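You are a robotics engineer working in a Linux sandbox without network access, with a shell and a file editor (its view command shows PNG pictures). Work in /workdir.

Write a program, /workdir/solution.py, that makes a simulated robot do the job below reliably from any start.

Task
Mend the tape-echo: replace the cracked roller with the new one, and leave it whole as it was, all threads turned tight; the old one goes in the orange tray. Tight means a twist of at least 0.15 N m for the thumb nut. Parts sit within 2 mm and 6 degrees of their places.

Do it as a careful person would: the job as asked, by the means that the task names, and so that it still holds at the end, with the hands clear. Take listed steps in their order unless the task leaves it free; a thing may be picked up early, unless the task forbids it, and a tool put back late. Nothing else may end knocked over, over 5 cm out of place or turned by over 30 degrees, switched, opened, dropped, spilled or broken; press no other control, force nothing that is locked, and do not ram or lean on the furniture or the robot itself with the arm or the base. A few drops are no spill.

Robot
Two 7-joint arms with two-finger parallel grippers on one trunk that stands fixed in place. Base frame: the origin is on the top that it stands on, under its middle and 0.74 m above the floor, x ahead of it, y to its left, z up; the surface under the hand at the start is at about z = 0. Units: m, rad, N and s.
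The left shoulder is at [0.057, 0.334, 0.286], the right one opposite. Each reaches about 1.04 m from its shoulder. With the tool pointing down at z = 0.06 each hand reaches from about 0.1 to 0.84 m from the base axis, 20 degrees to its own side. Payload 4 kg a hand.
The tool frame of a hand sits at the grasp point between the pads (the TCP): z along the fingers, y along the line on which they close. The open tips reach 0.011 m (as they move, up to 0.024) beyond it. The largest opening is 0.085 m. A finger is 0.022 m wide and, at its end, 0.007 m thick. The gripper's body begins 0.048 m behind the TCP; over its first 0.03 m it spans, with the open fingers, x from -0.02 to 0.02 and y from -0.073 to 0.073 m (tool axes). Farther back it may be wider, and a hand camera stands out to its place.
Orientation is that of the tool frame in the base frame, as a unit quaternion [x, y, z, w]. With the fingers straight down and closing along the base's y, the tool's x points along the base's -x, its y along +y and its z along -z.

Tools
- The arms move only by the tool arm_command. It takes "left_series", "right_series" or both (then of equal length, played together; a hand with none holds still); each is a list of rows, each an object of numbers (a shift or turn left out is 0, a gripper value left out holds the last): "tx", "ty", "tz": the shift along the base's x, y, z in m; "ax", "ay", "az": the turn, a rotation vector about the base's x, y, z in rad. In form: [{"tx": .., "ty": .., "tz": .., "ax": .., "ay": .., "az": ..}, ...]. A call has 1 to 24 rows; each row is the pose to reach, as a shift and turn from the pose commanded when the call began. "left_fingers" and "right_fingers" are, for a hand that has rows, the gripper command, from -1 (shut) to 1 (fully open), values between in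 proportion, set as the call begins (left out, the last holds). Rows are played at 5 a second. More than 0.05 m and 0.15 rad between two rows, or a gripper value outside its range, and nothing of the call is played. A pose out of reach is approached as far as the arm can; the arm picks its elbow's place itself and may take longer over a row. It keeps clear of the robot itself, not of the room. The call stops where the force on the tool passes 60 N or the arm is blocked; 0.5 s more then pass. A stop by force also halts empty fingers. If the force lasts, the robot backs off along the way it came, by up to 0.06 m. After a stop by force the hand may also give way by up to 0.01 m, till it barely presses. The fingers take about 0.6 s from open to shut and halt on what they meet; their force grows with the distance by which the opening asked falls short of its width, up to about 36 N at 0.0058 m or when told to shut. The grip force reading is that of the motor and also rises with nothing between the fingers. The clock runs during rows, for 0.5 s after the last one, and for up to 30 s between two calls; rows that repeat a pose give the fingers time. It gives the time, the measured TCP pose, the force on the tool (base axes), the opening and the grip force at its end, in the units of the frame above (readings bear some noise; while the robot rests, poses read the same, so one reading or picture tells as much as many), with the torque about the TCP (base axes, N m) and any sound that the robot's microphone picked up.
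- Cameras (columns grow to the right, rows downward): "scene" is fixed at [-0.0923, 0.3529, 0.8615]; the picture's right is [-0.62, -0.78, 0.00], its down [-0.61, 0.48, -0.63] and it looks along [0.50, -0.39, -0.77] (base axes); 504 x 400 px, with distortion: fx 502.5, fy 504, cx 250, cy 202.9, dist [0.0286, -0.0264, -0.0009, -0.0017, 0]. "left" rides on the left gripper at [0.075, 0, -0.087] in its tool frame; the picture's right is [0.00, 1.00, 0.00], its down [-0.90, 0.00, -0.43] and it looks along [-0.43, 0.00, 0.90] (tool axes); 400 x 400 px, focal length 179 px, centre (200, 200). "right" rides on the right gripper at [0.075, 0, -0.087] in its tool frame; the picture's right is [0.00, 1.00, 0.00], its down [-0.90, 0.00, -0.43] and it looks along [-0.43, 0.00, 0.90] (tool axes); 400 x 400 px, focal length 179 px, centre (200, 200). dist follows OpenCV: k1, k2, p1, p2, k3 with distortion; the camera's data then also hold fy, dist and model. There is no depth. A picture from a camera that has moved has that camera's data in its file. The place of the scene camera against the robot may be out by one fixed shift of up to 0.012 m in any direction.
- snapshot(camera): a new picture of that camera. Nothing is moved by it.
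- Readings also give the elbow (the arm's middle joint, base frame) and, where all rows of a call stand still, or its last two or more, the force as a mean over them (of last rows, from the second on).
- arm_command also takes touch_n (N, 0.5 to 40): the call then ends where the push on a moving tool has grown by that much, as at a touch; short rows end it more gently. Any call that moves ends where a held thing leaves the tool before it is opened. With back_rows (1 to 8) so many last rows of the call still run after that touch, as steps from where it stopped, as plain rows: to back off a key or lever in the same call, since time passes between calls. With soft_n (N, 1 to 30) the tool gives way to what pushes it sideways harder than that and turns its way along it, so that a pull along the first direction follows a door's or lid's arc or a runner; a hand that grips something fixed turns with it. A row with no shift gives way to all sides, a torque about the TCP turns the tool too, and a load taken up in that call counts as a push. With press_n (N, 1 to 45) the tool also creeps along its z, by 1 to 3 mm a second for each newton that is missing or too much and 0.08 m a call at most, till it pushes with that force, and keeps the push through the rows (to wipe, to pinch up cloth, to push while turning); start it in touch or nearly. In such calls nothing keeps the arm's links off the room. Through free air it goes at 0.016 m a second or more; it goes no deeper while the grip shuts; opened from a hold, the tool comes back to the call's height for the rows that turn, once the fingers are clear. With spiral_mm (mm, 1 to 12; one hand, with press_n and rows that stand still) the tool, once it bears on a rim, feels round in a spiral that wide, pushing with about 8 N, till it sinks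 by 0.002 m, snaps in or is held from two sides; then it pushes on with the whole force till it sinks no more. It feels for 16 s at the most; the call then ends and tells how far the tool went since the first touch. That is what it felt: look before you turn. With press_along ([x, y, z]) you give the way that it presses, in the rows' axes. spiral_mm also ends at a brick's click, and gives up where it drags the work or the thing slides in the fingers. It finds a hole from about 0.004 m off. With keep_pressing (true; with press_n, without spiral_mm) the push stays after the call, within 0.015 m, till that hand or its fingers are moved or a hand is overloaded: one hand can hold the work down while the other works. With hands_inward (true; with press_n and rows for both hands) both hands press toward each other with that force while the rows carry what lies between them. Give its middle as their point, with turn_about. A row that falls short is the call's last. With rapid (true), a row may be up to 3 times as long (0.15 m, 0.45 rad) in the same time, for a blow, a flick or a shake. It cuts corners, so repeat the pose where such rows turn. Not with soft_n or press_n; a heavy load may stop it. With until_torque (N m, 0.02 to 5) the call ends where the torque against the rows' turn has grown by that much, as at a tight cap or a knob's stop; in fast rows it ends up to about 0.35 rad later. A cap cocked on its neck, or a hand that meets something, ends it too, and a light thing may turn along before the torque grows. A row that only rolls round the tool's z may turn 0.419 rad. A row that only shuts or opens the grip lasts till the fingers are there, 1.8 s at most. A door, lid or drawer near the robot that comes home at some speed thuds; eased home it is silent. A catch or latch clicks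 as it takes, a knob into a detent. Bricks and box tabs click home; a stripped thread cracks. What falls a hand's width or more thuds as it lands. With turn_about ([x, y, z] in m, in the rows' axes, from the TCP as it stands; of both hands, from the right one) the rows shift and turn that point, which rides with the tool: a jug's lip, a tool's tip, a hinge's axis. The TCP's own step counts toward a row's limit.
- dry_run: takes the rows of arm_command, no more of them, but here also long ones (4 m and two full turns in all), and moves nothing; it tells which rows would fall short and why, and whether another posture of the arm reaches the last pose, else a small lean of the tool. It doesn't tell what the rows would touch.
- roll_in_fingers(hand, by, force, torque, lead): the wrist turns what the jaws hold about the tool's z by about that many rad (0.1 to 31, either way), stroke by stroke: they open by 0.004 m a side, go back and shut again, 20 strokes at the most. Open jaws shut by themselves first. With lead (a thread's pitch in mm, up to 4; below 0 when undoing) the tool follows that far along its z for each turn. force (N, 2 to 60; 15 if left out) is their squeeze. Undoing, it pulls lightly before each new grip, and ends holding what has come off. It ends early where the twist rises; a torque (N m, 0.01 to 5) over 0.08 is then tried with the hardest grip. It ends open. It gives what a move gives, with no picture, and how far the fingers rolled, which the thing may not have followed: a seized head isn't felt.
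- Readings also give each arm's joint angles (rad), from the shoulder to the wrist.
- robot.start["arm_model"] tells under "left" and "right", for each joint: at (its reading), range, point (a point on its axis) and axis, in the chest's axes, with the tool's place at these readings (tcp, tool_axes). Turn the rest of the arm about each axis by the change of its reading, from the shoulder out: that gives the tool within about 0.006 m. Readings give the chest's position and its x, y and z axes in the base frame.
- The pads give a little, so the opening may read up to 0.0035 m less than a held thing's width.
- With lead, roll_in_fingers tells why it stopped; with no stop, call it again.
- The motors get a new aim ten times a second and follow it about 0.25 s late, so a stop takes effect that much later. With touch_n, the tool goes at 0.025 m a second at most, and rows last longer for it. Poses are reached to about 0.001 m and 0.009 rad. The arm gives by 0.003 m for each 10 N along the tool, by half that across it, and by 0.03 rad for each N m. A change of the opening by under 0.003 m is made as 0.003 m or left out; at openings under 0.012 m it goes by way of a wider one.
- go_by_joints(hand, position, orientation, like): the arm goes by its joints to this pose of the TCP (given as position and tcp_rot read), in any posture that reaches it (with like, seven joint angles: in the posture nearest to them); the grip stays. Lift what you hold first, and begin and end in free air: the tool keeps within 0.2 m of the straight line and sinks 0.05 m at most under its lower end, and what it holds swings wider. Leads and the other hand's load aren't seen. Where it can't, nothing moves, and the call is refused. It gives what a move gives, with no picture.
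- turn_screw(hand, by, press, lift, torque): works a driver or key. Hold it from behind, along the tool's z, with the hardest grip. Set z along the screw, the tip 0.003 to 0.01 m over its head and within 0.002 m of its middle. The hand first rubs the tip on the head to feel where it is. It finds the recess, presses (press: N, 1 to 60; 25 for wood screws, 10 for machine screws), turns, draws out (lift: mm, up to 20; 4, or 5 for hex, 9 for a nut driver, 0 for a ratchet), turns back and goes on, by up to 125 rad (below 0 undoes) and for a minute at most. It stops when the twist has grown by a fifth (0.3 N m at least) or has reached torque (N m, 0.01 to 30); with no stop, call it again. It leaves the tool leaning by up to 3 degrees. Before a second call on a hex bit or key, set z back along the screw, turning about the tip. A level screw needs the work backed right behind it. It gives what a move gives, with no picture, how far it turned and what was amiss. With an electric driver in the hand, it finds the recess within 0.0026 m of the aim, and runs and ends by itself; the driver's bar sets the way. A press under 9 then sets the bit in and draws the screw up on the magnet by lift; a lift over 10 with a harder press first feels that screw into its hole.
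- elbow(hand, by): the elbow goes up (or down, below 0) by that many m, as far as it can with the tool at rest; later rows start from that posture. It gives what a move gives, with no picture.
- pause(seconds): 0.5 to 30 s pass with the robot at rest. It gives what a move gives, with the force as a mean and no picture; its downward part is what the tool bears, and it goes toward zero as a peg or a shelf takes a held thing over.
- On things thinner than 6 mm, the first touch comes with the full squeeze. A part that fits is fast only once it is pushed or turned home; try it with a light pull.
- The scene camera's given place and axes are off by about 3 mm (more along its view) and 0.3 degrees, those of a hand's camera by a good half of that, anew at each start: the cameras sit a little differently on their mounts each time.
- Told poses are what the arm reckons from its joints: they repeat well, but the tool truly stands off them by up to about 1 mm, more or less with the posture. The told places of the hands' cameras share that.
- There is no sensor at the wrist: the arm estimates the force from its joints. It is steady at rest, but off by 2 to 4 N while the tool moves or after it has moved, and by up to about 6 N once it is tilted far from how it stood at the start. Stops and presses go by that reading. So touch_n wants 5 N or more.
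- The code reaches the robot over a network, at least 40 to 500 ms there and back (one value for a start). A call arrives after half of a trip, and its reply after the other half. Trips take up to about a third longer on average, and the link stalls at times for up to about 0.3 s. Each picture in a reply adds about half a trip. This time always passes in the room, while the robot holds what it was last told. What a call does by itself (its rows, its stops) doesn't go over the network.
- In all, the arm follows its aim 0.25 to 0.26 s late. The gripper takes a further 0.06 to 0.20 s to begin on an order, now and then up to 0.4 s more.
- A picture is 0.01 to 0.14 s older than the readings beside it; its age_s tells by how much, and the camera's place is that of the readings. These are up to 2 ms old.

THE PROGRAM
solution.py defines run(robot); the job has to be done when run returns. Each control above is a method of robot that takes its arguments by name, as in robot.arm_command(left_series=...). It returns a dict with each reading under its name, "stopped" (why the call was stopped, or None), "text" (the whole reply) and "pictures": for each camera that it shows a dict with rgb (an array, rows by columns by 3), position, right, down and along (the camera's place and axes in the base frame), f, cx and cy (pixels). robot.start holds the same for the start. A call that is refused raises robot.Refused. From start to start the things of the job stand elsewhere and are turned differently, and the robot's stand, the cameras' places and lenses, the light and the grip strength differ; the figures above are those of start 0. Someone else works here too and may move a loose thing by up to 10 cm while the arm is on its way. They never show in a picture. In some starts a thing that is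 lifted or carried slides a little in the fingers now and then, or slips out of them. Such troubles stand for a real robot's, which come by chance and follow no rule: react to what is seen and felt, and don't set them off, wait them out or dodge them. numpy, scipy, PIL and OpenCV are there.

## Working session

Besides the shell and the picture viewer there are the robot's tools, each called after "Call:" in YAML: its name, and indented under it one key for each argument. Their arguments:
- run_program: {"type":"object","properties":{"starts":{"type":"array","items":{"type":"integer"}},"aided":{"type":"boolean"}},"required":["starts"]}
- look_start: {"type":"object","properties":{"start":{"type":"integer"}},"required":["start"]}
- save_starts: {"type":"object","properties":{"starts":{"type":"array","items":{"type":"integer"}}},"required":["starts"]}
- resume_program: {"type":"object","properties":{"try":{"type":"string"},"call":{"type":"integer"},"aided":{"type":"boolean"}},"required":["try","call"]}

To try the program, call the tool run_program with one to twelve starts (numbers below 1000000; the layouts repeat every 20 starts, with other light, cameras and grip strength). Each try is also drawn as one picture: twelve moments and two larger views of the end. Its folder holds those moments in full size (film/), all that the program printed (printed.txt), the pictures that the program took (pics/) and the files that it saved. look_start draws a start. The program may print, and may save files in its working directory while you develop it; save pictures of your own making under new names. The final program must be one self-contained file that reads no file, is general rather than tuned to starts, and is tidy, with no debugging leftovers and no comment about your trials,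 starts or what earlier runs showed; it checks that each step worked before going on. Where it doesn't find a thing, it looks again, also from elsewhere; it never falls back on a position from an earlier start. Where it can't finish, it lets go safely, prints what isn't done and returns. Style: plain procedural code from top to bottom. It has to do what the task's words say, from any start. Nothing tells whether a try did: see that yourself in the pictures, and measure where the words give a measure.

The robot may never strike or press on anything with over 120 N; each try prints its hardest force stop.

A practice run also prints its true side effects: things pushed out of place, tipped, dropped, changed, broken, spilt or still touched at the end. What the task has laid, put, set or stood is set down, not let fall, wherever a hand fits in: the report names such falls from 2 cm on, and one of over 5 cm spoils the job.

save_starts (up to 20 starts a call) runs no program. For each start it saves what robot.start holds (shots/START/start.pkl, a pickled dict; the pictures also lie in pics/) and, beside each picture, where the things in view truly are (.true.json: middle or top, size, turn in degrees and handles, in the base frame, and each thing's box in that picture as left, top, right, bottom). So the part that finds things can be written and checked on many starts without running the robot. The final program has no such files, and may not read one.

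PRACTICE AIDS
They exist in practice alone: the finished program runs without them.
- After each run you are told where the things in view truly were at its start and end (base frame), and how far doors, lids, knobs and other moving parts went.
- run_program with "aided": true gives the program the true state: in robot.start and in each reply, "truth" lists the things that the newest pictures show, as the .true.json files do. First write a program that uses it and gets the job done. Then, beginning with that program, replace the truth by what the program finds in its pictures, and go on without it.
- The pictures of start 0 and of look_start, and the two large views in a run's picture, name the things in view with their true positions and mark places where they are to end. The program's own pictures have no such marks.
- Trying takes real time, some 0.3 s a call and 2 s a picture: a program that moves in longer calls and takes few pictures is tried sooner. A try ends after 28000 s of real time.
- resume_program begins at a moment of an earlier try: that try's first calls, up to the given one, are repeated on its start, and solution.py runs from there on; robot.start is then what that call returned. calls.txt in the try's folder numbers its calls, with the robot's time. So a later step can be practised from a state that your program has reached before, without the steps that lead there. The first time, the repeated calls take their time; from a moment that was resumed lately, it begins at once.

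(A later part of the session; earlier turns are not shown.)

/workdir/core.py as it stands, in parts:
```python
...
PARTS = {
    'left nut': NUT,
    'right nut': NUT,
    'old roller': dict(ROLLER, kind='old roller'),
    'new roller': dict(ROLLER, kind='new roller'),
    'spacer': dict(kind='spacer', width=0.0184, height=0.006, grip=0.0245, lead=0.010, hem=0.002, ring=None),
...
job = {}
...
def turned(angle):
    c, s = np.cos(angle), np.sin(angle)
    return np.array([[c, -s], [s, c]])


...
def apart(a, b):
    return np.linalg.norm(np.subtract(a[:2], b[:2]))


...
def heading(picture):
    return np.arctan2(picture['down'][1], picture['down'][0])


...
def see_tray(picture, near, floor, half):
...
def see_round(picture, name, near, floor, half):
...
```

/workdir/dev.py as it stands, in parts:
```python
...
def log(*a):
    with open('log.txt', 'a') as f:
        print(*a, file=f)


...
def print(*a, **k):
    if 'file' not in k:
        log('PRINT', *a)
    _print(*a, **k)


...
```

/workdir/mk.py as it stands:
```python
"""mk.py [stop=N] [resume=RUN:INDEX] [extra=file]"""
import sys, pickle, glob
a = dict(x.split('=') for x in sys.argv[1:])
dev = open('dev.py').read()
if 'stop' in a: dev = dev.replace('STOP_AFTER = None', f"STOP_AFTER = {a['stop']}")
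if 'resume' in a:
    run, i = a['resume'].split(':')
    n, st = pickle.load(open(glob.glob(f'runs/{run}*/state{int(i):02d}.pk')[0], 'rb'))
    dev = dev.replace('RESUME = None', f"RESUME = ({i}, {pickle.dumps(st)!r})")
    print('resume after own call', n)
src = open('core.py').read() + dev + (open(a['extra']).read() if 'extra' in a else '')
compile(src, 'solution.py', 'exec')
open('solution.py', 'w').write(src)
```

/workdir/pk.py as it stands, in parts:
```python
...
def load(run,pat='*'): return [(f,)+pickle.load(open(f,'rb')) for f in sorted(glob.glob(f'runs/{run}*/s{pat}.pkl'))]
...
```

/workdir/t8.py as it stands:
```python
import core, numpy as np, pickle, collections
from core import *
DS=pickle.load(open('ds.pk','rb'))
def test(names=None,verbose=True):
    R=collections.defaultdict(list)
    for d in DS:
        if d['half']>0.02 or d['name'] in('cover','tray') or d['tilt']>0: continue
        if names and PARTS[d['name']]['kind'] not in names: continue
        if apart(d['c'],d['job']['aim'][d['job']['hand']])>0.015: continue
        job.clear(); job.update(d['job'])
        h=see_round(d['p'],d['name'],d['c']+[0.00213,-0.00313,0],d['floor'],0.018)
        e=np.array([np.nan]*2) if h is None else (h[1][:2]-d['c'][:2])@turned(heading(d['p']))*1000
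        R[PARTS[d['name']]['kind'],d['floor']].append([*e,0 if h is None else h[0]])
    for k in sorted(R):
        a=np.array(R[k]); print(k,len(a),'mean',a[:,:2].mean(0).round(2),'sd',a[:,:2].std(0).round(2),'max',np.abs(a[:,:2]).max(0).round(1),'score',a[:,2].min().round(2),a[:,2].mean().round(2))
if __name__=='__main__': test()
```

```bash
cd /workdir; for r in 48 42 31 45; do echo $r; grep -E "SEAT|PROBE (touch|sweep)|TRUTH" runs/013_start$r/log.txt | sed 's/   PROBE //; s/, /,/g'| awk '{printf "%s | ", $0} NR%3==0{print ""} END{print ""}'; done; grep -h "rolled" runs/013*/log.txt | sed 's/.*fingers rolled/rolled/' | cut -c1-40
```

```text
48
SEAT [ 0.2621 -0.0802  0.06   -1.572 ] -90.07126535920676 | touch (0,0,0) at [-0.   0.6] -0.09 z 7.9 | touch (1,0,0) at [1.1 0.2] -0.09 z 7.6 | 
touch (-1,0,0) at [-0.4 -0. ] -0.09 z 8.3 | touch (2,0,0) at [1.7 0.1] 0.48 z 14.3 | touch (-2,0,0) at [-1.5  0.2] -0.09 z 16.9 | 
touch (0,1,0) at [0.4 0.8] -0.01 z 16.0 | touch (0,-1,0) at [-0.6 -0.6] -0.01 z 7.3 | touch (0,2,0) at [-0.1  1.8] 0.15 z 16.4 | 
touch (0,-2,0) at [ 0.3 -1.4] -0.25 z 7.4 | touch (0,0,0.6) at [-0.2  0.7] 0.56 z 16.6 | touch (0,0,-0.6) at [ 0.5 -0.4] -0.33 z 8.1 | 
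touch (0,0,1.2) at [0.1 0.7] 0.96 z 16.2 | touch (0,0,-1.2) at [ 0.2 -0.4] -0.58 z 8.7 | touch (0,0,1.5) at [-0.1  0.2] 1.37 z 16.7 | 
sweep (0,0,1.5) at [0.2 0.1] 0.72 z 7.4 |    TRUTH [('head cover',[0.263,-0.08,0.086],-89.0),('tape echo',[0.274,-0.08,0.06],-90.0)] | touch (2,0,0) at [ 2.  -0.4] 0.23 z 15.3 | 
sweep (2,0,0) at [ 1.3 -0.5] -0.01 z 4.0 |    TRUTH [('head cover',[0.263,-0.081,0.083],-90.0),('tape echo',[0.275,-0.08,0.06],-90.0)] | touch (1,2.2,-1) at [1.  1.6] -0.9 z 15.9 | 
sweep (1,2.2,-1) at [1.  2.6] -1.06 z 15.4 | sweep (1,2.2,-1) at [0.8 3.9] -0.82 z 15.1 | sweep (1,2.2,-1) at [0.4 0.5] -0.74 z 0.3 | 
   TRUTH [('head cover',[0.263,-0.079,0.079],-91.0),('tape echo',[0.275,-0.08,0.06],-90.0)] | touch (-3,-1,0.5) at [-2.8 -0.5] 0.4 z 15.0 | sweep (-3,-1,0.5) at [-0.7 -0.2] -0.09 z 7.9 | 
   TRUTH [('head cover',[0.262,-0.08,0.087],-90.0),('tape echo',[0.274,-0.08,0.06],-90.0)] | 
42
SEAT [0.2625 0.1199 0.06   1.568 ] 89.83956166482746 | touch (0,0,0) at [ 0.5 -0.1] -0.0 z 8.0 | touch (1,0,0) at [ 0.7 -0. ] 0.08 z 7.6 | 
touch (-1,0,0) at [-1.   0.3] -0.0 z 8.1 | touch (2,0,0) at [2.4 0.2] -0.0 z 15.5 | touch (-2,0,0) at [-1.1  0.1] 0.16 z 8.9 | 
touch (0,1,0) at [-0.3  0.5] -0.33 z 8.0 | touch (0,-1,0) at [-0.5 -0.6] -0.0 z 8.0 | touch (0,2,0) at [-0.2  0.9] -0.0 z 7.9 | 
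touch (0,-2,0) at [ 0.4 -1. ] -0.0 z 14.6 | touch (0,0,0.6) at [-0.5 -0.1] 0.65 z 8.2 | touch (0,0,-0.6) at [-0.1 -0.2] -0.49 z 7.6 | 
touch (0,0,1.2) at [-0.1  0.1] 0.97 z 15.0 | touch (0,0,-1.2) at [ 0.4 -0.3] -0.97 z 14.9 | touch (0,0,1.5) at [0.5 0.2] 1.46 z 15.3 | 
sweep (0,0,1.5) at [-0.2 -0.2] 0.81 z 8.9 |    TRUTH [('head cover',[0.262,0.12,0.088],-89.0),('tape echo',[0.274,0.12,0.06],-90.0)] | touch (2,0,0) at [ 1.1 -0.1] -0.16 z 14.7 | 
sweep (2,0,0) at [ 0.9 -0.3] -0.0 z 4.9 |    TRUTH [('head cover',[0.263,0.12,0.084],-90.0),('tape echo',[0.274,0.12,0.06],-90.0)] | touch (1,2.2,-1) at [1.4 1.9] -1.14 z 15.4 | 
sweep (1,2.2,-1) at [0.3 1.1] -0.65 z 9.2 |    TRUTH [('head cover',[0.263,0.121,0.088],-90.0),('tape echo',[0.274,0.12,0.06],-90.0)] | touch (-3,-1,0.5) at [-2.3 -0.8] 0.81 z 15.0 | 
sweep (-3,-1,0.5) at [-1.  -0.5] -0.16 z 8.8 |    TRUTH [('head cover',[0.261,0.119,0.088],-90.0),('tape echo',[0.274,0.12,0.06],-90.0)] | 
31
SEAT [ 0.3113 -0.0798  0.06   -1.5699] -89.95038020500431 | touch (0,0,0) at [-0.5  0. ] 0.11 z 8.1 | touch (1,0,0) at [1. 0.] -0.21 z 8.1 | 
touch (-1,0,0) at [-0.6 -0.4] -0.13 z 7.7 | touch (2,0,0) at [ 1.9 -0.1] 0.36 z 14.4 | touch (-2,0,0) at [-1.4  0.6] -0.21 z 15.1 | 
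touch (0,1,0) at [-0.5  0.5] -0.21 z 7.3 | touch (0,-1,0) at [-0.1 -0.9] -0.21 z 7.6 | touch (0,2,0) at [0.2 2.4] -0.21 z 14.9 | 
touch (0,-2,0) at [ 0.5 -2. ] 0.27 z 15.1 | touch (0,0,0.6) at [-0.1 -0.1] 0.44 z 7.2 | touch (0,0,-0.6) at [-0.6  0.9] -0.45 z 8.1 | 
touch (0,0,1.2) at [-0.4  0. ] 0.92 z 14.6 | touch (0,0,-1.2) at [0.  0.2] -0.7 z 8.1 | touch (0,0,1.5) at [0.8 0. ] 1.41 z 15.0 | 
sweep (0,0,1.5) at [0.2 0.2] 0.6 z 2.7 |    TRUTH [('head cover',[0.312,-0.08,0.082],-89.0),('tape echo',[0.324,-0.08,0.06],-90.0)] | touch (2,0,0) at [ 1.  -0.3] -0.21 z 8.6 | 
   TRUTH [('head cover',[0.313,-0.081,0.088],-90.0),('tape echo',[0.324,-0.08,0.06],-90.0)] | touch (1,2.2,-1) at [0.8 2.1] -1.18 z 15.0 | sweep (1,2.2,-1) at [0.7 2. ] -1.18 z 14.9 | 
sweep (1,2.2,-1) at [1.6 3.6] -1.02 z 14.6 | sweep (1,2.2,-1) at [0.4 0.6] -0.7 z 0.1 |    TRUTH [('head cover',[0.312,-0.079,0.079],-91.0),('tape echo',[0.324,-0.08,0.06],-90.0)] | 
touch (-3,-1,0.5) at [-2.6 -0.8] 1.08 z 14.4 | sweep (-3,-1,0.5) at [-0.5 -0.6] -0.21 z 7.1 |    TRUTH [('head cover',[0.312,-0.081,0.087],-90.0),('tape echo',[0.324,-0.08,0.06],-90.0)] | 

45
SEAT [0.2633 0.0189 0.06   1.5779] 90.40527007202436 | touch (0,0,0) at [ 0.  -0.2] -0.08 z 7.9 | touch (1,0,0) at [0.9 0.1] -0.0 z 8.0 | 
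touch (-1,0,0) at [-0.6 -0.1] -0.08 z 8.6 | touch (2,0,0) at [ 1.3 -0.3] -0.24 z 18.6 | touch (-2,0,0) at [-0.8  0. ] -0.08 z 9.1 | 
touch (0,1,0) at [0.2 0.6] 0.41 z 8.3 | touch (0,-1,0) at [-0.2 -0.8] -0.0 z 7.9 | touch (0,2,0) at [-0.4  1. ] -0.08 z 8.1 | 
touch (0,-2,0) at [ 0.2 -2.4] -0.08 z 19.1 | touch (0,0,0.6) at [ 0.1 -0.1] 0.57 z 8.3 | touch (0,0,-0.6) at [ 0.  -0.3] -0.57 z 7.5 | 
touch (0,0,1.2) at [ 0.2 -0.4] 0.57 z 8.6 | touch (0,0,-1.2) at [0.  0.1] -0.73 z 8.3 | touch (0,0,1.5) at [-0.6 -0.2] 1.22 z 19.0 | 
sweep (0,0,1.5) at [-0.1 -0.4] 0.57 z 4.1 |    TRUTH [('head cover',[0.262,0.019,0.079],-89.0),('tape echo',[0.275,0.019,0.06],-90.0)] | touch (2,0,0) at [ 2.5 -0.7] 0.57 z 19.2 | 
sweep (2,0,0) at [1.  0.5] -0.08 z 5.0 |    TRUTH [('head cover',[0.263,0.02,0.08],-90.0),('tape echo',[0.275,0.019,0.06],-90.0)] | touch (1,2.2,-1) at [1. 3.] -1.22 z 19.1 | 
sweep (1,2.2,-1) at [1.3 1.9] -1.22 z 18.9 | sweep (1,2.2,-1) at [1.1 3.8] -1.22 z 18.8 | sweep (1,2.2,-1) at [0.7 0.9] -0.73 z 7.8 | 
   TRUTH [('head cover',[0.263,0.02,0.083],-90.0),('tape echo',[0.275,0.019,0.06],-90.0)] | touch (-3,-1,0.5) at [-2.1 -0.9] 0.57 z 19.0 | sweep (-3,-1,0.5) at [-0.8 -0.4] -0.32 z 11.0 | 
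sweep (-3,-1,0.5) at [-1.1 -1. ] -0.0 z 4.4 |    TRUTH [('head cover',[0.262,0.019,0.08],-90.0),('tape echo',[0.274,0.019,0.06],-90.0)] | 
rolled: 0.017', 'strokes: 2', 'stopped: 
rolled: 0.367', 'strokes: 2', 'stopped: 
rolled: 0.035', 'strokes: 2', 'stopped: 
rolled: 0.035', 'strokes: 2', 'stopped: 
rolled: 0.035', 'strokes: 2', 'stopped: 
rolled: 1.815', 'strokes: 3', 'stopped: 
rolled: 0.506', 'strokes: 2', 'stopped: 
rolled: 0.017', 'strokes: 2', 'stopped: 
```

```bash
cd /workdir; grep -E "touch_n': (7|20)|press_n': [92]|===" runs/013_start45/log.txt | sed "s/|[0-9]*\]/]/; s/arm_ //; s/: the force on the tool changed.*//; s/, /,/g; s/stopped in row 1.*hand)//" | cut -c1-230; grep -h SEE runs/013_start45/log.txt | sed 's/half=0.018//; s/floors=//; s/true=.*//; s/->.*\] \[/[/' | awk '{$1="";printf "%s;", $0} END{print ""}'
```

```text
=== 0 spread the arms (after call 0)
=== 1 find the echo (after call 2)
=== 2 measure the echo (after call 9)
=== 3 take the left nut off (after call 15)
47 [143.5] l n7 [0.2081,0.099,0.0851] y=0.1 l=0.2 F=[1.8,2.2,-1.6] g=0.0239 ff=36.7 {'touch_n': 7} ["stopped in row 7 (left hand)
=== 4 take the right nut off (after call 49)
82 [254.3] l n7 [0.2089,-0.0608,0.085] y=0.0 l=0.3 F=[2.1,1.7,-0.2] g=0.0232 ff=37.2 {'touch_n': 7} ["stopped in row 7 (left hand)
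=== 5 take the cover off (after call 84)
101 [282.8] l n7 [0.2072,-0.192,0.0449] y=0.3 l=0.2 F=[0.8,2.4,0.8] g=0.056 ff=37.0 {'touch_n': 7} ["stopped in row 7 (left hand)
=== 6 take the cap off (after call 103)
116 [305.7] l n7 [0.2086,-0.0166,0.0832] y=0.2 l=0.1 F=[2.2,1.3,0.0] g=0.0157 ff=36.8 {'touch_n': 7} ["stopped in row 7 (left hand)
=== 7 take the spacer off (after call 118)
131 [327.9] l n7 [0.2086,0.0232,0.0838] y=0.3 l=0.4 F=[0.5,0.0,0.2] g=0.0176 ff=36.8 {'touch_n': 7} ["stopped in row 7 (left hand)
=== 8 put the cracked roller in the tray (after call 133)
151 [355.6] l n7 [0.3768,-0.2062,0.0384] y=0.5 l=0.0 F=[1.1,1.0,-0.9] g=0.0281 ff=36.5 {'touch_n': 7} ["stopped in row 7 (left hand)
=== 9 put the new roller on (after call 159)
173 [390.4] l n10 [0.2569,-0.026,0.1108] y=-26.5 l=0.3 F=[0.9,0.9,1.4] g=0.0281 ff=36.5 {'touch_n': 7} ["stopped in row 5 (left hand)
174 [409.3] l n1 [0.2567,-0.0265,0.0893] y=-26.9 l=0.2 F=[1.0,0.9,3.5] g=0.0281 ff=36.1 {'press_n': 9,'spiral_mm': 5} ['the left tool went since the first touch: [-0.0002,-0.0002,0.0]']
=== 10 put the spacer back (after call 180)
194 [436.7] l n7 [0.2564,-0.0262,0.1105] y=-26.5 l=0.3 F=[0.2,2.7,1.4] g=0.0176 ff=36.7 {'touch_n': 7} ["stopped in row 5 (left hand)
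195 [454.9] l n1 [0.2565,-0.0266,0.1005] y=-26.5 l=0.7 F=[0.7,9.6,6.1] g=0.0176 ff=36.6 {'press_n': 9,'spiral_mm': 5} ['the left tool went since the first touch: [-0.0003,-0.0009,-0.0001]']
=== 11 press the cap on (after call 201)
215 [484.7] l n14 [0.2569,-0.0264,0.1059] y=-27.0 l=0.3 F=[-0.4,0.9,0.7] g=0.0151 ff=36.6 {'touch_n': 20} ['heard: snap',"
=== 12 put the cover back (after call 221)
300 [633.2] l n10 [0.263,0.0187,0.1006] y=90.3 l=0.4 F=[-0.1,1.9,-0.4] g=0.056 ff=37.1 {'touch_n': 7} ["stopped in row 9 (left hand)
301 [639.6] l n1 [0.2642,0.0195,0.0997] y=90.4 l=0.4 F=[-1.0,2.2,-0.5] g=0.056 ff=36.7 {'press_n': 9,'spiral_mm': 5} ['the left tool went since the first touch: [0.001,0.0016,-0.0002]',': it sank and bears again,or is held from tw
=== 13 screw the left nut on (after call 307)
320 [668.4] l n6 [0.2632,0.1016,0.1298] y=242.8 l=0.1 F=[1.8,-0.8,0.2] g=0.0239 ff=36.5 {'touch_n': 7} ["stopped in row 6 (left hand)
=== 14 screw the right nut on (after call 346)
359 [794.7] l n6 [0.2639,-0.0618,0.1293] y=243.3 l=0.1 F=[2.5,3.3,1.4] g=0.0232 ff=36.5 {'touch_n': 7} ["stopped in row 6 (left hand)
 s002 tray half=0.264 [0.009] -> None [] err=None; s002 tray half=0.265 [0.009] [] err=[3.7, 1.2]; s002 new roller half=0.264 [0.0, 0.009, 0.059, 0.098] [None, 0.55, None, None] err=[0.7, -1.0]; s002 new roller half=0.265 [0.0, 0.009, 0.013, 0.059, 0.098] -> None [None, None, None, None, None] err=None; s006 left nut [0.098] [0.7] err=[0.2, -0.6]; s007 left nut [0.098] [0.7] err=[0.2, -1.0]; s008 right nut [0.098] [0.69] err=[0.0, -1.0]; s009 right nut [0.098] [0.65] err=[0.0, -1.0]; s010 cover [0.06] [] err=[1.4, -1.2]; s011 cover [0.06] [] err=[1.2, -1.1]; s012 cover [0.06] [] err=[1.2, -0.8]; s013 cover [0.06] [] err=[1.2, -0.8]; s014 cap [0.082] [0.68] err=[-0.5, 0.2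]; s015 cap [0.082] [0.66] err=[0.3, 0.2]; s016 spacer [0.076] [0.66] err=[-0.1, 0.2]; s017 spacer [0.076] [0.67] err=[0.3, 0.6]; s018 old roller [0.064] [0.59] err=[0.3, 0.2]; s019 old roller [0.064] [0.59] err=[0.3, 0.2]; s020 tray half=0.040 [0.009] [] err=[5.7, -0.8]; s021 tray half=0.040 [0.009] [] err=[7.2, 0.2]; s022 old roller [0.013] [0.57] err=[1.5, -0.1]; s023 old roller [0.013] [0.61] err=[1.1, -0.5]; s024 new roller [0.009] [0.74] err=[0.7, -0.2]; s025 new roller [0.009] [0.74] err=[0.7, -0.2]; s026 new roller [0.064] [0.68] err=[1.3, -0.5]; s027 new roller [0.064] [0.7] err=[1.3, -0.1]; s028 spacer [0.059] [0.74] err=[0.1, -0.9]; s029 spacer [0.059] [0.74] err=[0.1, -0.9]; s030 spacer [0.076] [0.76] err=[0.5, 0.2]; s031 spacer [0.076] [0.75] err=[-0.3, -0.2]; s032 cap [0.059] [0.75] err=[0.3, -0.5]; s033 cap [0.059] [0.74] err=[0.7, -0.5]; s034 cap [0.082] [0.67] err=[0.1, 0.0]; s035 cap [0.082] [0.66] err=[0.5, 0.0]; s036 cover [0.009] [] err=[1.1, -0.5]; s037 cover [0.009] [] err=[1.2, -0.4]; s042 cover [0.06] [] err=[1.3, -0.2]; s043 cover [0.06] [] err=[1.3, -0.1]; s044 left nut [0.059] [0.59] err=[-0.4, -0.2]; s045 left nut [0.059] [0.62] err=[-0.0, -0.6]; s046 left nut [0.098] [0.71] err=[0.3, -0.9]; s047 left nut [0.098] [0.67] err=[0.7, -0.5]; s048 right nut [0.059] [0.58] err=[0.2, -1.2]; s049 right nut [0.059] [0.57] err=[-0.2, -0.8]; s050 right nut [0.098] [0.65] err=[0.5, -0.7]; s051 right nut [0.098] [0.62] err=[0.5, -1.1];
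```

```bash
cd /workdir; python3 - <<'E'
import re,glob
for f in sorted(glob.glob('runs/013*/log.txt')):
    out=[]
    for l in open(f):
        if l.startswith('==='): out.append('|'+l.split()[1])
        m=re.search(r"n\d+ \[(.*?)\].*'(touch_n|press_n)': (7|20|9)[,}]",l)
        if m: out.append(m[2][0]+m[1].split(',')[2].strip())
    print(f[5:16],' '.join(out))
E
```

```text
013_start31 |0 |1 |2 |3 t0.0856 |4 t0.0855 |5 t0.0448 |6 t0.0834 |7 t0.0832 |8 t0.0377 |9 t0.1119 p0.0894 |10 t0.1116 p0.1002 |11 t0.1058 |12 t0.0956 |13 t0.1344 p0.1284 |14 t0.136 p0.1304
013_start42 |0 |1 |2 |3 t0.0842 |4 t0.0858 |5 t0.045 |6 t0.0839 |7 t0.0335 |8 t0.0377 |9 t0.1112 p0.0885 |10 t0.1113 p0.1003 |11 t0.1062 |12 t0.0974 |13 t0.1303 |14 t0.1299
013_start45 |0 |1 |2 |3 t0.0851 |4 t0.085 |5 t0.0449 |6 t0.0832 |7 t0.0838 |8 t0.0384 |9 t0.1108 p0.0893 |10 t0.1105 p0.1005 |11 t0.1059 |12 t0.1006 p0.0997 |13 t0.1298 |14 t0.1293
013_start48 |0 |1 |2 |3 t0.085 |4 t0.0352 |5 t0.0451 |6 t0.0844 |7 t0.0833 |8 t0.0378 |9 t0.1124 p0.0897 |10 t0.1113 p0.1001 |11 t0.1066 |12 t0.0964 |13 t0.1338 p0.1281 |14 t0.1341 p0.1289
```

```bash
cd /workdir; python3 ds.py; python3 t8.py; cat > t12.py <<'E'
import core, numpy as np, pickle
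from core import *
DS=pickle.load(open('ds.pk','rb'))
for dz in (0,0.004,0.008,0.01):
    R=[]
    for d in DS:
        if d['name']=='tray':
            job.clear(); job.update(d['job'])
            R.append((see_tray(d['p'],d['c'],0.009+dz,0.04)[1][:2]-d['c'][:2])*1000)
    print(dz,np.mean(R,0).round(1),np.std(R,0).round(1))
E
python3 t12.py; sed -n '/^# -.* finding, taking/,$p' core.py | head -5; grep -n "^def \|^# ---" core.py | sed -n '45,100p' | tr '\n' ' '
```

```text
363
('cap', 0.059) 18 mean [0.1  0.23] sd [0.61 0.48] max [1.5 1.3] score 0.64 0.71
('cap', 0.082) 30 mean [-0.66  0.12] sd [0.77 0.65] max [2.2 1.7] score 0.48 0.59
('new roller', 0.009) 17 mean [-0.67 -0.06] sd [1.47 0.91] max [5.8 3. ] score 0.65 0.71
('new roller', 0.064) 16 mean [-0.32  0.2 ] sd [0.85 0.48] max [1.9 1.4] score 0.57 0.65
('nut', 0.009) 3 mean [-0.54  0.47] sd [1.05 0.  ] max [1.5 0.5] score 0.51 0.52
('nut', 0.059) 24 mean [-0.8  -0.09] sd [0.56 0.6 ] max [1.9 1.1] score 0.41 0.53
('nut', 0.098) 67 mean [-0.71  0.12] sd [0.72 0.68] max [2.7 1.3] score 0.53 0.64
('old roller', 0.013) 16 mean [-0.43 -0.26] sd [0.56 0.55] max [1.3 1.3] score 0.57 0.6
('old roller', 0.064) 16 mean [-0.37  0.2 ] sd [0.65 0.52] max [1.5 1.4] score 0.52 0.57
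('spacer', 0.009) 2 mean [-1.07 -0.13] sd [0.  0.2] max [1.1 0.3] score 0.77 0.78
('spacer', 0.059) 14 mean [-1.13  0.13] sd [1.06 0.67] max [3.1 1.3] score 0.65 0.7
('spacer', 0.076) 52 mean [-0.07 -0.27] sd [0.74 0.59] max [1.9 1.7] score 0.52 0.64
0 [3.3 0.7] [1.2 0.5]
0.004 [1.9 0.7] [1.4 0.5]
0.008 [0.4 0.7] [1.4 0.5]
0.01 [-0.5  0.6] [1.3 0.5]
# ---------------------------------------------------------------- finding, taking and laying

def close_in(name, place):
    """Hover over a thing till two looks in a row agree on its place. None if it is not there."""
    part = PARTS[name]
411:def at_height(z): 415:def fingers(opening): 419:def feel(goal, force, step=0.004): 425:def clear_height(xy): 435:def travel(xy, z, yaw, opening=None): 446:def park(): 453:def change_hands(): 459:# ---------------------------------------------------------------- finding, taking and laying 461:def close_in(name, place): 477:def with_yaw(name, place, last): 491:def lookouts(near): 498:def locate(name): 523:def grip(name, place): 534:def pick(name): 541:def release(place): 548:def lay(spot): 560:def lay_aside(name): 564:def bring(name, deliver): 580:def recover(name): 593:# ---------------------------------------------------------------- the steps of the job 595:def spread_arms(): 611:def find_echo(): 638:def calibrate(): 660:def note_seats(): 667:def stroke_ends(): 672:def stroke(yaw, opening): 682:def comes_off(): 691:def unscrew(name): 708:def take_nut_off(name): 713:def take_cover_off(): 726:def put_in_tray(name): 733:def lower_onto_pin(name, seat): 744:def check_seated(name): 753:def seat_part(name): 758:def press_cap_on(name): 770:def start_nut(name): 782:def screw_nut_on(name): 806:def hands_clear(): 833:def run(robot): 
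```

```bash
cd /workdir; cat > t13.py <<'E'
import core, numpy as np, pickle, collections, sys
from core import *
DS=pickle.load(open('ds.pk','rb'))
R=collections.defaultdict(list)
for d in DS:
    if d['half']>0.02 or d['name'] in('cover','tray') or d['tilt']>0 or d['run']<sys.argv[1]: continue
    if apart(d['c'],d['job']['aim'][d['job']['hand']])>0.005: continue
    job.clear(); job.update(d['job'])
    h=see_round(d['p'],d['name'],d['c']+[0.00213,-0.00313,0],d['floor'],0.018)
    R[d['run']].append((PARTS[d['name']]['kind'][:3]+str(int(d['floor']*1000)),((h[1][:2]-d['c'][:2])@turned(heading(d['p']))*1000)[0],sum(d['job']['camera error'].values())))
for r in R:
    g=collections.defaultdict(list)
    for k,e,_ in R[r]: g[k].append(e)
    print(r,(R[r][0][2]*1000).round(1),' '.join(f'{k}:{np.mean(v):.1f}' for k,v in sorted(g.items())))
E
python3 t13.py 012
```

```text
012_start20 [0.8 0.  1.1] cap59:0.5 cap82:-1.3 new64:-0.3 new9:0.1 nut59:-0.7 nut98:-0.5 old13:0.7 old64:-1.0 spa59:-0.5 spa76:-0.1
012_start22 [-1.3 -2.3  2.5] cap59:0.4 cap82:-0.4 new64:0.3 new9:-0.1 nut59:-0.5 nut98:-0.5 old13:-0.1 old64:-0.0 spa59:-0.3 spa76:-0.6
012_start28 [ 1.5 -4.   1.5] cap82:-1.5 new64:-0.8 new9:-0.5 nut98:-0.8 old13:-0.9 old64:-0.3 spa59:-1.9 spa76:0.2
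012_start37 [ 0.9 -0.8 -2.7] cap59:0.2 cap82:-0.1 new64:0.4 new9:0.1 nut59:-0.7 nut98:-0.3 old13:-0.7 old64:0.3 spa59:-0.5 spa76:0.7
013_start31 [ 1.7  0.  -1.7] cap59:-1.5 cap82:-2.0 new64:-1.7 new9:-2.1 nut59:-1.7 nut98:-2.2 old13:-1.3 old64:-1.5 spa59:-2.9 spa76:-1.6
013_start42 [ 0.4  0.4 -0.4] cap59:0.1 cap82:-0.1 new64:-0.5 new9:-0.7 nut59:-1.0 nut98:-0.7 old13:-0.5 old64:-0.0 spa76:0.5 spa9:-1.1
013_start45 [ 2.9  1.2 -3. ] cap59:0.5 cap82:0.1 new64:1.1 new9:0.5 nut59:0.0 nut98:0.3 old13:-0.1 old64:0.4 spa59:0.1 spa76:-0.1
013_start48 [-0.1  0.2 -0.7] cap59:-0.1 cap82:-0.4 new64:-1.0 new9:-0.3 nut59:-1.3 nut9:-0.5 nut98:-1.3 old13:-0.5 old64:-0.8 spa59:-2.1 spa76:-0.9
```

```bash
cd /workdir && wc -l core.py dev.py mk.py x1.py mock2.py && sed -n 1,430p core.py
```

```text
  848 core.py
  115 dev.py
   13 mk.py
   38 x1.py
   84 mock2.py
 1098 total
"""Mend the tape echo: open it, swap the cracked roller for the new one and close it again.

One hand does the work, with its own camera. A place is [x, y, floor, angle]: where a thing's
middle is, the height that it stands on, and the hand's yaw for it. Lengths are in m.
"""
import cv2
import numpy as np
from scipy.optimize import least_squares
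from scipy.spatial.transform import Rotation
from scipy.special import erf

SIDE = {'left': 1, 'right': -1}
SHOULDER = np.array([0.057, 0.334, 0.286])
UNTANGLED = [0.0, 0.3, -0.6, 1.5, 0.2, 1.4, 2.4]
WIDE = 0.085

# The echo, in its own axes: x toward the knobs, y to the left.
BOARD, DECK, COVER_SEAT, NUT_SEAT, THREAD_START = 0.009, 0.059, 0.060, 0.098, 0.104
COVER_AT = (-0.012, 0.0)
STUDS = {'left nut': (-0.012, 0.082), 'right nut': (-0.012, -0.082)}
SPINDLE = (-0.0185, -0.045)
SPINDLE_YAW = np.radians(-27)  # the fingers pass between stud, capstan and heads
STACK = {'old roller': 0.064, 'spacer': 0.076, 'cap': 0.082}
FITTINGS = [  # middle, half sizes, top
    ((0.0, 0.0), (0.085, 0.13), DECK),
    *[((0.059, y), (0.013, 0.013), 0.076) for y in (-0.07, 0.0, 0.07)],
    *[((-0.012, y), (0.004, 0.004), 0.110) for y in (-0.082, 0.082)],
    *[((-0.012, y), (0.007, 0.007), 0.080) for y in (-0.11, 0.11)],
    ((-0.002, 0.02), (0.008, 0.03), 0.080),
    ((-0.011, -0.045), (0.015, 0.004), 0.086),
    ((-0.0185, -0.042), (0.007, 0.022), 0.064),
]
PITCH = 0.001
THREAD_TURN = 39.0
STROKE = np.radians([-78, 243])
TIGHT = 0.22

# grip: the TCP's height over a held part's foot; lead: how far its pin stands over its seat;
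# hem: the height of its rim's lower edge; ring: the radius of the hole or hub that shows on top.
NUT = dict(kind='nut', width=0.0236, height=0.014, grip=0.026, lead=0.006, hem=0.005, ring=0.0035)
ROLLER = dict(width=0.0276, height=0.012, grip=0.025, lead=0.022, hem=0.001, ring=0.007)
PARTS = {
    'left nut': NUT,
    'right nut': NUT,
    'old roller': dict(ROLLER, kind='old roller'),
    'new roller': dict(ROLLER, kind='new roller'),
    'spacer': dict(kind='spacer', width=0.0184, height=0.006, grip=0.0245, lead=0.010, hem=0.002, ring=None),
    'cap': dict(kind='cap', width=0.0154, height=0.009, grip=0.0245, lead=0.004, hem=0.001, ring=None),
    'cover': dict(kind='cover', width=0.056, length=0.192, height=0.038, grip=0.036, lead=0.023),
    'tray': dict(kind='tray', width=0.09, length=0.08, height=0.024),
}

job = {}


class Mishap(Exception):
    """One attempt went wrong; the step can be tried again."""


class Trouble(Exception):
    """The job cannot be finished."""


# ---------------------------------------------------------------- geometry

def turned(angle):
    c, s = np.cos(angle), np.sin(angle)
    return np.array([[c, -s], [s, c]])


def nearest_turn(angle, near, period):
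    return angle + period * np.round((near - angle) / period)


def apart(a, b):
    return np.linalg.norm(np.subtract(a[:2], b[:2]))


def on_echo(xy):
    return job['echo'][:2] + np.asarray(xy) @ turned(job['echo'][2]).T


def set_echo(cover):
    angle = nearest_turn(cover[3] - np.pi / 2, 0, np.pi)
    job['echo'] = np.append(cover[:2] - turned(angle) @ COVER_AT, angle)


def within_reach(xy, z, hand):
    """The point nearest to xy where the hand can point straight down at height z."""
    shoulder = SHOULDER * (1, SIDE[hand], 1)
    rise = z + 0.31 - shoulder[2]
    least, most = np.sqrt(np.maximum(np.array([0.277, 0.695]) ** 2 - rise ** 2, 0))
    out = np.asarray(xy[:2]) - shoulder[:2]
    return shoulder[:2] + out * np.clip(np.linalg.norm(out), least, most) / np.linalg.norm(out)


def reaches(place, hand):
    return all(apart(within_reach(place, z, hand), place) < 0.002 for z in (place[2] + 0.025, 0.15))


def block_of(name, place):
    part = PARTS[name]
    half = np.array([part.get('length', part['width']), part['width']]) / 2
    return place[:2], half, place[3], place[2] + part['height']


def blocks(without):
    """What stands in the way, each as middle, half sizes, angle and top."""
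    fixed = [(on_echo(xy), half, job['echo'][2], top) for xy, half, top in FITTINGS]
    return fixed + [block_of(name, place) for name, place in job['places'].items() if name != without]


def gap_to(block, xy):
    """How far the points lie outside a block, seen from above (below 0: inside)."""
    over = np.abs((xy - block[0]) @ turned(block[2])) - block[1]
    return np.linalg.norm(np.maximum(over, 0), axis=-1) + np.minimum(over.max(-1), 0)


def floor_at(xy, name):
    """The height that a loose thing comes to rest on at these points."""
    places, angle = job['places'], job['echo'][2]
    tops = [(on_echo((0.01, 0)), (0.145, 0.29), angle, BOARD), (on_echo((0, 0)), (0.085, 0.13), angle, DECK)]
    if 'cover' in places and name != 'cover':
        tops.append(block_of('cover', places['cover']))
    if 'tray' in places and name != 'tray':
        tops.append((*block_of('tray', places['tray'])[:3], places['tray'][2] + 0.004))
    return np.max([np.where(gap_to(top, xy) < 0, top[3], 0.0) for top in tops], axis=0)


def opening_for(name):
    return min(PARTS[name]['width'] + (0.018 if name == 'cover' else 0.012), WIDE)


def crowding(name, place, obstacles, margin):
    """0 where the part, and the open hand round it, keep clear of the obstacles; more the worse."""
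    part, half_open = PARTS[name], opening_for(name) / 2
    points = []
    for y in np.arange(-0.07, 0.071, 0.005):
        rise = np.interp(abs(y) - half_open, [0.008, 0.011, 0.035], [-0.024, 0.005, 0.035])
        points += [(x, y, rise) for x in np.array([-1, 0, 1]) * (0.012 if rise < 0.01 else 0.018)]
    points += [(x, y, 0.06) for x in (-0.1, -0.075, -0.05) for y in (-0.03, 0, 0.03)]
    points += [(x, y, -part['grip']) for x in np.linspace(-0.5, 0.5, 21) * part.get('length', part['width'])
               for y in np.array([-0.5, 0, 0.5]) * part['width']]
    points = np.array(points)
    xy = place[:2] + points[:, :2] @ turned(place[3]).T
    z = place[2] + part['grip'] + points[:, 2]
    return sum(np.sum(np.maximum(margin - gap_to(block, xy[z < block[3] - 0.002]), 0) ** 2) for block in obstacles)


def roomiest_yaw(name, place):
    leaflet = [(on_echo((0.3, 0)), (0.13 - 0.36 * z, 0.3), job['echo'][2], z + 0.03) for z in (0, 0.03, 0.06, 0.09)]
    obstacles = blocks(name) + leaflet
    yaws = job['echo'][2] + SIDE[job['hand']] * np.radians(np.arange(-75, 211, 15))
    return min(yaws, key=lambda yaw: crowding(name, np.append(place[:3], yaw), obstacles, 0.008) + 1e-6 * abs(yaw))


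def free_spot(name, hands):
    """Where to lay a part aside: on the front of the deck or before the echo, else beside the echo."""
    obstacles = blocks(name) + job['shunned']
    if PARTS[name] is NUT:
        cover = job['seats']['cover']
        obstacles.append((cover[:2], (0.016, 0.08), cover[3], NUT_SEAT))  # where the fingers take the cover
    row = sorted(np.arange(-0.11, 0.111, 0.005), key=lambda y: apart(on_echo((0, y)), aim()))
    front = [(-0.067, y, DECK) for y in row] + [(-0.117, y, BOARD) for y in row]
    sides = [(x, s * y, BOARD) for x in np.arange(-0.1, 0.1, 0.01) for y in np.arange(0.18, 0.26, 0.01) for s in (1, -1)]
    sides.sort(key=lambda at: apart(at, (-0.07, -SIDE[job['worker']] * 0.21)))
    for x, y, floor in sides if name == 'cover' else front + sides:
        spot = np.array([*on_echo((x, y)), floor, job['echo'][2]])
        if all(reaches(spot, hand) for hand in hands) and crowding(name, spot, obstacles, 0.012) == 0:
            return spot
    raise Trouble(f'there is no room to lay the {name} down')


# ---------------------------------------------------------------- seeing

def look():
    """A picture from the hand's camera, with the camera's place corrected."""
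    hand = job['hand']
    picture = dict(job['robot'].snapshot(camera=hand)['pictures'][hand])
    return corrected(picture, job['camera error'][hand])


def heading(picture):
    return np.arctan2(picture['down'][1], picture['down'][0])


def corrected(picture, error):
    return dict(picture, position=picture['position'] + np.append(turned(heading(picture)) @ error[:2], error[2]))


def grid(middle, half, cell):
    steps = np.arange(-round(half / cell), round(half / cell) + 1) * cell
    return np.stack(np.meshgrid(middle[0] + steps, middle[1] + steps, indexing='ij'), -1)


def pixels_of(picture, xy, z):
    ray = np.dstack([xy, np.full(xy.shape[:2], z)]) - picture['position']
    depth = np.maximum(ray @ picture['along'], 1e-3)
    column = picture['cx'] - 0.5 + picture['f'] * (ray @ picture['right']) / depth
    row = picture['cy'] - 0.5 + picture['f'] * (ray @ picture['down']) / depth
    return column.astype(np.float32), row.astype(np.float32)


def in_view(picture, xy, z):
    """Which of the points lie in the part of the picture that the fingers leave free."""
    column, row = pixels_of(picture, xy, z)
    return (np.abs(column - 200) < 192) & (row > 8) & (row < 215)


def from_above(picture, xy, z):
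    """The picture's colours at a grid of points on the level z."""
    rgb = np.asarray(picture['rgb'], np.float32)
    return cv2.remap(rgb, *pixels_of(picture, xy, z), cv2.INTER_LINEAR, borderMode=cv2.BORDER_REPLICATE)


def stripes(xy, angle, scale, blur):
    """The three white stripes along the cover."""
    along, across = np.moveaxis(xy @ turned(angle) / scale, -1, 0)
    ends = 1 + erf((0.055 - np.abs(along)) / blur)
    return ends * sum(np.exp(-((across - offset) / blur) ** 2) for offset in (-0.007, 0, 0.007))


def standardised(values):
    return (values - values.mean()) / (values.std() + 1e-6)


def light_lines(picture, xy, z):
    """What is light and narrower than 7 mm, at a grid of points on the level z."""
    size = round(0.0035 / apart(xy[0, 0], xy[0, 1])) * 2 + 1
    return cv2.morphologyEx(from_above(picture, xy, z).mean(2), cv2.MORPH_TOPHAT, np.ones((size, size), np.uint8))


def fit_stripes(picture, near, z, half):
    """The stripes' middle, angle and seeming scale on the level z, and how well they match (up to 1)."""
    xy, window = grid(near, half + 0.07, 0.001), grid((0, 0), 0.07, 0.001)
    lines, middles = light_lines(picture, xy, z), xy[70:-70, 70:-70]
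    free = in_view(picture, middles, z)
    matches = []
    for angle in np.radians(np.arange(0, 180, 3)):
        inside = (np.abs(window @ turned(angle)) < (0.064, 0.016)).all(2)
        pattern = np.zeros(inside.shape, np.float32)
        pattern[inside] = standardised(stripes(window[inside], angle, 1, 0.002))
        box = np.float32(inside / inside.sum())
        spread = cv2.matchTemplate(lines ** 2, box, cv2.TM_CCORR) - cv2.matchTemplate(lines, box, cv2.TM_CCORR) ** 2
        match = cv2.matchTemplate(lines, pattern * box, cv2.TM_CCORR) / np.sqrt(np.abs(spread) + 25)
        best = np.unravel_index((match * free).argmax(), match.shape)
        matches.append((match[best], *middles[best], angle))
    guess = [*max(matches)[1:], 1, 0.0018]
    for _ in range(2):
        xy = grid((0, 0), 0.063, 0.0005)[:, 96:-96] @ turned(guess[2]).T + guess[:2]
        lines = standardised(light_lines(picture, xy, z))
        fit = least_squares(lambda q: (standardised(stripes(xy - q[:2], *q[2:])) - lines).ravel(), guess,
                            bounds=([-2, -2, -7, 0.5, 0.0005], [2, 2, 7, 2, 0.0035]),
                            x_scale=[0.001, 0.001, 0.01, 0.01, 0.001], max_nfev=30)
        guess = fit.x
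    return fit.x[:2], fit.x[2], fit.x[3], 1 - np.mean(fit.fun ** 2) / 2


def see_cover(picture, near, floor, half):
    xy, angle, scale, match = fit_stripes(picture, near, floor + PARTS['cover']['height'], half)
    if match > 0.8 and abs(scale - 1) < 0.07:
        return match - abs(scale - 1), np.array([*xy, floor, angle])


def see_tray(picture, near, floor, half):
    xy = grid(near, half + 0.07, 0.001)
    red, green, blue = np.moveaxis(np.log(from_above(picture, xy, floor + 0.014) + 8), -1, 0)
    orange = np.uint8((red - green > 0.4) & (green - blue > 0.3))
    orange = cv2.morphologyEx(orange, cv2.MORPH_OPEN, np.ones((3, 3), np.uint8))
    outlines = cv2.findContours(orange, cv2.RETR_EXTERNAL, cv2.CHAIN_APPROX_SIMPLE)[0]
    for outline in sorted(outlines, key=cv2.contourArea, reverse=True):
        (column, row), sides, _ = cv2.minAreaRect(outline)
        if 70 < min(sides) and max(sides) < 115 and cv2.contourArea(outline) > 0.6 * np.prod(sides):
            return 1.0, np.array([*(xy[0, 0] + np.array([row, column]) * 0.001), floor, job['echo'][2]])


def edges(shades, cell):
    """Each point's edge as a vector at twice its angle, of a length that levels off at 1."""
    gx, gy = np.gradient(cv2.GaussianBlur(shades, (0, 0), 0.0005 / cell), cell * 1000, axis=(0, 1))
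    xx, yy, xy = (gx * gx).mean(2), (gy * gy).mean(2), (gx * gy).mean(2)
    strength = np.sqrt(xx + yy) + 1e-6
    return np.dstack([xx - yy, 2 * xy]) / (strength * (strength + 0.1))[..., None]


def shifted(image, by):
    matrix = np.array([[1, 0, -by[1]], [0, 1, -by[0]]], float)
    return cv2.warpAffine(image, matrix, image.shape[::-1], borderMode=cv2.BORDER_REPLICATE)


def ring_colour(shades, inner, outer, cell):
    """Brightness, redness and yellowness (all as logarithms) of a ring round each point."""
    radius = np.linalg.norm(grid((0, 0), outer, cell), axis=2)
    ring = np.float32((radius >= inner) & (radius <= outer))
    red, green, blue = np.moveaxis(cv2.filter2D(shades, -1, ring / ring.sum()), -1, 0)
    return (red + green + blue) / 3, red - green, green - blue


def coloured_like(part, shades, cell):
    radius = part['width'] / 2
    light, red, yellow = ring_colour(shades, 0.65 * radius, 0.88 * radius, cell)
    _, _, hub_yellow = ring_colour(shades, 0.28 * radius, 0.45 * radius, cell)
    grey = (red > -0.1) & (red < 0.26) & (yellow < 0.36)
    return {
        'nut': grey & (light > 3.9) & (hub_yellow < yellow + 0.15),
        'cap': red - yellow > 0.4,
        'spacer': (red > 0.18) & (yellow - red > 0.25),
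        'new roller': grey & (hub_yellow > yellow + 0.15),
        'old roller': (red > 0.24) & (hub_yellow > yellow + 0.1),
    }[part['kind']]


def round_scores(picture, part, xy, floor, cell):
    """How well the part would fit the picture with its middle at each point: outline, ring and colour."""
    shades = np.log(from_above(picture, xy, floor + part['height']) + 8)
    top, foot = edges(shades, cell), edges(np.log(from_above(picture, xy, floor + part['hem']) + 8), cell)
    to_camera = picture['position'][:2] - xy
    outline = ring = 0
    for angle in np.arange(32) * np.pi / 16:
        out, radial = turned(angle)[:, 0], np.float32(turned(2 * angle)[:, 0])
        rim = out * part['width'] / 2 / cell
        outline += np.maximum(shifted(top @ radial, rim), (to_camera @ out > 0) * shifted(foot @ radial, rim)) / 32
        if part['ring']:
            ring += shifted(top @ radial, out * part['ring'] / cell) / 32
    score = (2 * outline + ring) / 3 if part['ring'] else outline
    return score * coloured_like(part, shades, cell)


def see_round(picture, name, near, floor, half):
    part, wide = PARTS[name], half > 0.05
    cell = 0.001 if wide else 0.0004
    xy = grid(near, half + part['width'] / 2, cell)
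    score = round_scores(picture, part, xy, floor, cell) * (np.abs(xy - near[:2]).max(2) <= half)
    if wide:
        score *= (floor_at(xy, name) == floor) & in_view(picture, xy, floor + part['height'])
        for block in blocks(name) + job['shunned']:
            score *= (block[3] < floor + 0.005) | (gap_to(block, xy) > 0) | (block[1][1] > 0.04)
    best = np.unravel_index(score.argmax(), score.shape)
    if score[best] > 0.25:
        return score[best], np.array([*xy[best], floor, 0.0])


def see(picture, name, near, floors, half):
    """The place of a thing within half of near, on one of these floors, or None."""
    if name in ('cover', 'tray'):
        found = [(see_cover if name == 'cover' else see_tray)(picture, near, floor, half) for floor in floors]
    else:
        found = [see_round(picture, name, near, floor, half) for floor in floors]
    return max(filter(None, found), key=lambda hit: hit[0], default=(0, None))[1]


def scan(picture, name):
    """The place of a thing anywhere in the picture, or None."""
    height = picture['position'][2]
    middle = picture['position'][:2] + 0.2 * height * turned(heading(picture))[:, 0]
    half = 0.65 * height
    floors = [BOARD] if name == 'tray' else np.unique(floor_at(grid(middle, half, 0.01), name))
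    return see(picture, name, middle, floors, half)


# ---------------------------------------------------------------- moving

def reading(what):
    return job['reading'][f"{job['hand']}_{what}"]


def measured():
    """The TCP's position and yaw; the wrist's joint tells which full turn the yaw is in."""
    x, y, _ = Rotation.from_quat(reading('tcp_rot')).apply([-1, 0, 0])
    roughly = SIDE[job['hand']] * (2.0 - reading('joint angles')[6])
    return np.append(reading('position'), nearest_turn(np.arctan2(y, x), roughly, 2 * np.pi))


def aim():
    return job['aim'][job['hand']]


def holds(name):
    return -0.005 < reading('finger_gap') - PARTS[name]['width'] < 0.003


def move(goal, opening=None, step=0.045, wait=0, **options):
    """Go straight to [x, y, z, yaw], the tool upright. Returns why the move was stopped, if it was."""
    hand, change = job['hand'], np.subtract(goal, aim())
    lean = np.cross(Rotation.from_quat(reading('tcp_rot')).apply([0, 0, 1]), [0, 0, -1])[:2]
    if abs(change[3]) > 0.5:
        options['rapid'] = True
    if abs(change[3]) > 0.5 or not change.any():
        lean *= 0
    whole = np.r_[change[:3], lean, change[3]]
    turn = 0.41 if 'rapid' in options else 0.14
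    count = int(np.ceil(max(np.linalg.norm(whole[:3]) / step, np.linalg.norm(whole[3:]) / turn, 1)))
    count = min(count, 24 - wait)
    shares = [0] * wait + [(i + 1) / count for i in range(count)]
    options[hand + '_series'] = [dict(zip(('tx', 'ty', 'tz', 'ax', 'ay', 'az'), (whole * s).tolist())) for s in shares]
    if opening is not None:
        options[hand + '_fingers'] = 2 * opening / WIDE - 1
    job['reading'] = job['robot'].arm_command(**options)

    # Rows count from the commanded pose, which is not told: keep an estimate of it.
    stopped, miss = job['reading']['stopped'], measured() - goal
    job['aim'][hand] = goal + miss * (1 if stopped or np.linalg.norm(miss[:3]) > 0.003 else 0.25)
    if job['held'] and not holds(job['held']):
        name, job['held'] = job['held'], None
        job['places'][name] = np.array([*aim()[:2], floor_at(aim()[:2], name), aim()[3]])
        raise Mishap(f'the {name} slipped out of the fingers')
    if 'touch_n' not in options and 'press_n' not in options and (stopped or np.linalg.norm(miss[:3]) > 0.012):
        raise Mishap(f'the arm did not get there ({stopped or "out of reach"})')
    return stopped


def at_height(z):
    return np.array([*aim()[:2], z, aim()[3]])


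def fingers(opening):
    move(aim(), opening, wait=1)


def feel(goal, force, step=0.004):
    """Go slowly till the tool meets something. Returns the height reached."""
    move(goal, step=step, touch_n=force)
    return measured()[2]


def clear_height(xy):
    """The lowest height at which the hand and what it holds pass over everything on the way to xy."""
    name = job['held']
    if name in (None, 'cover'):
        return 0.158 if name else 0.15
    way = np.linspace(aim()[:2], xy[:2], 60)
```

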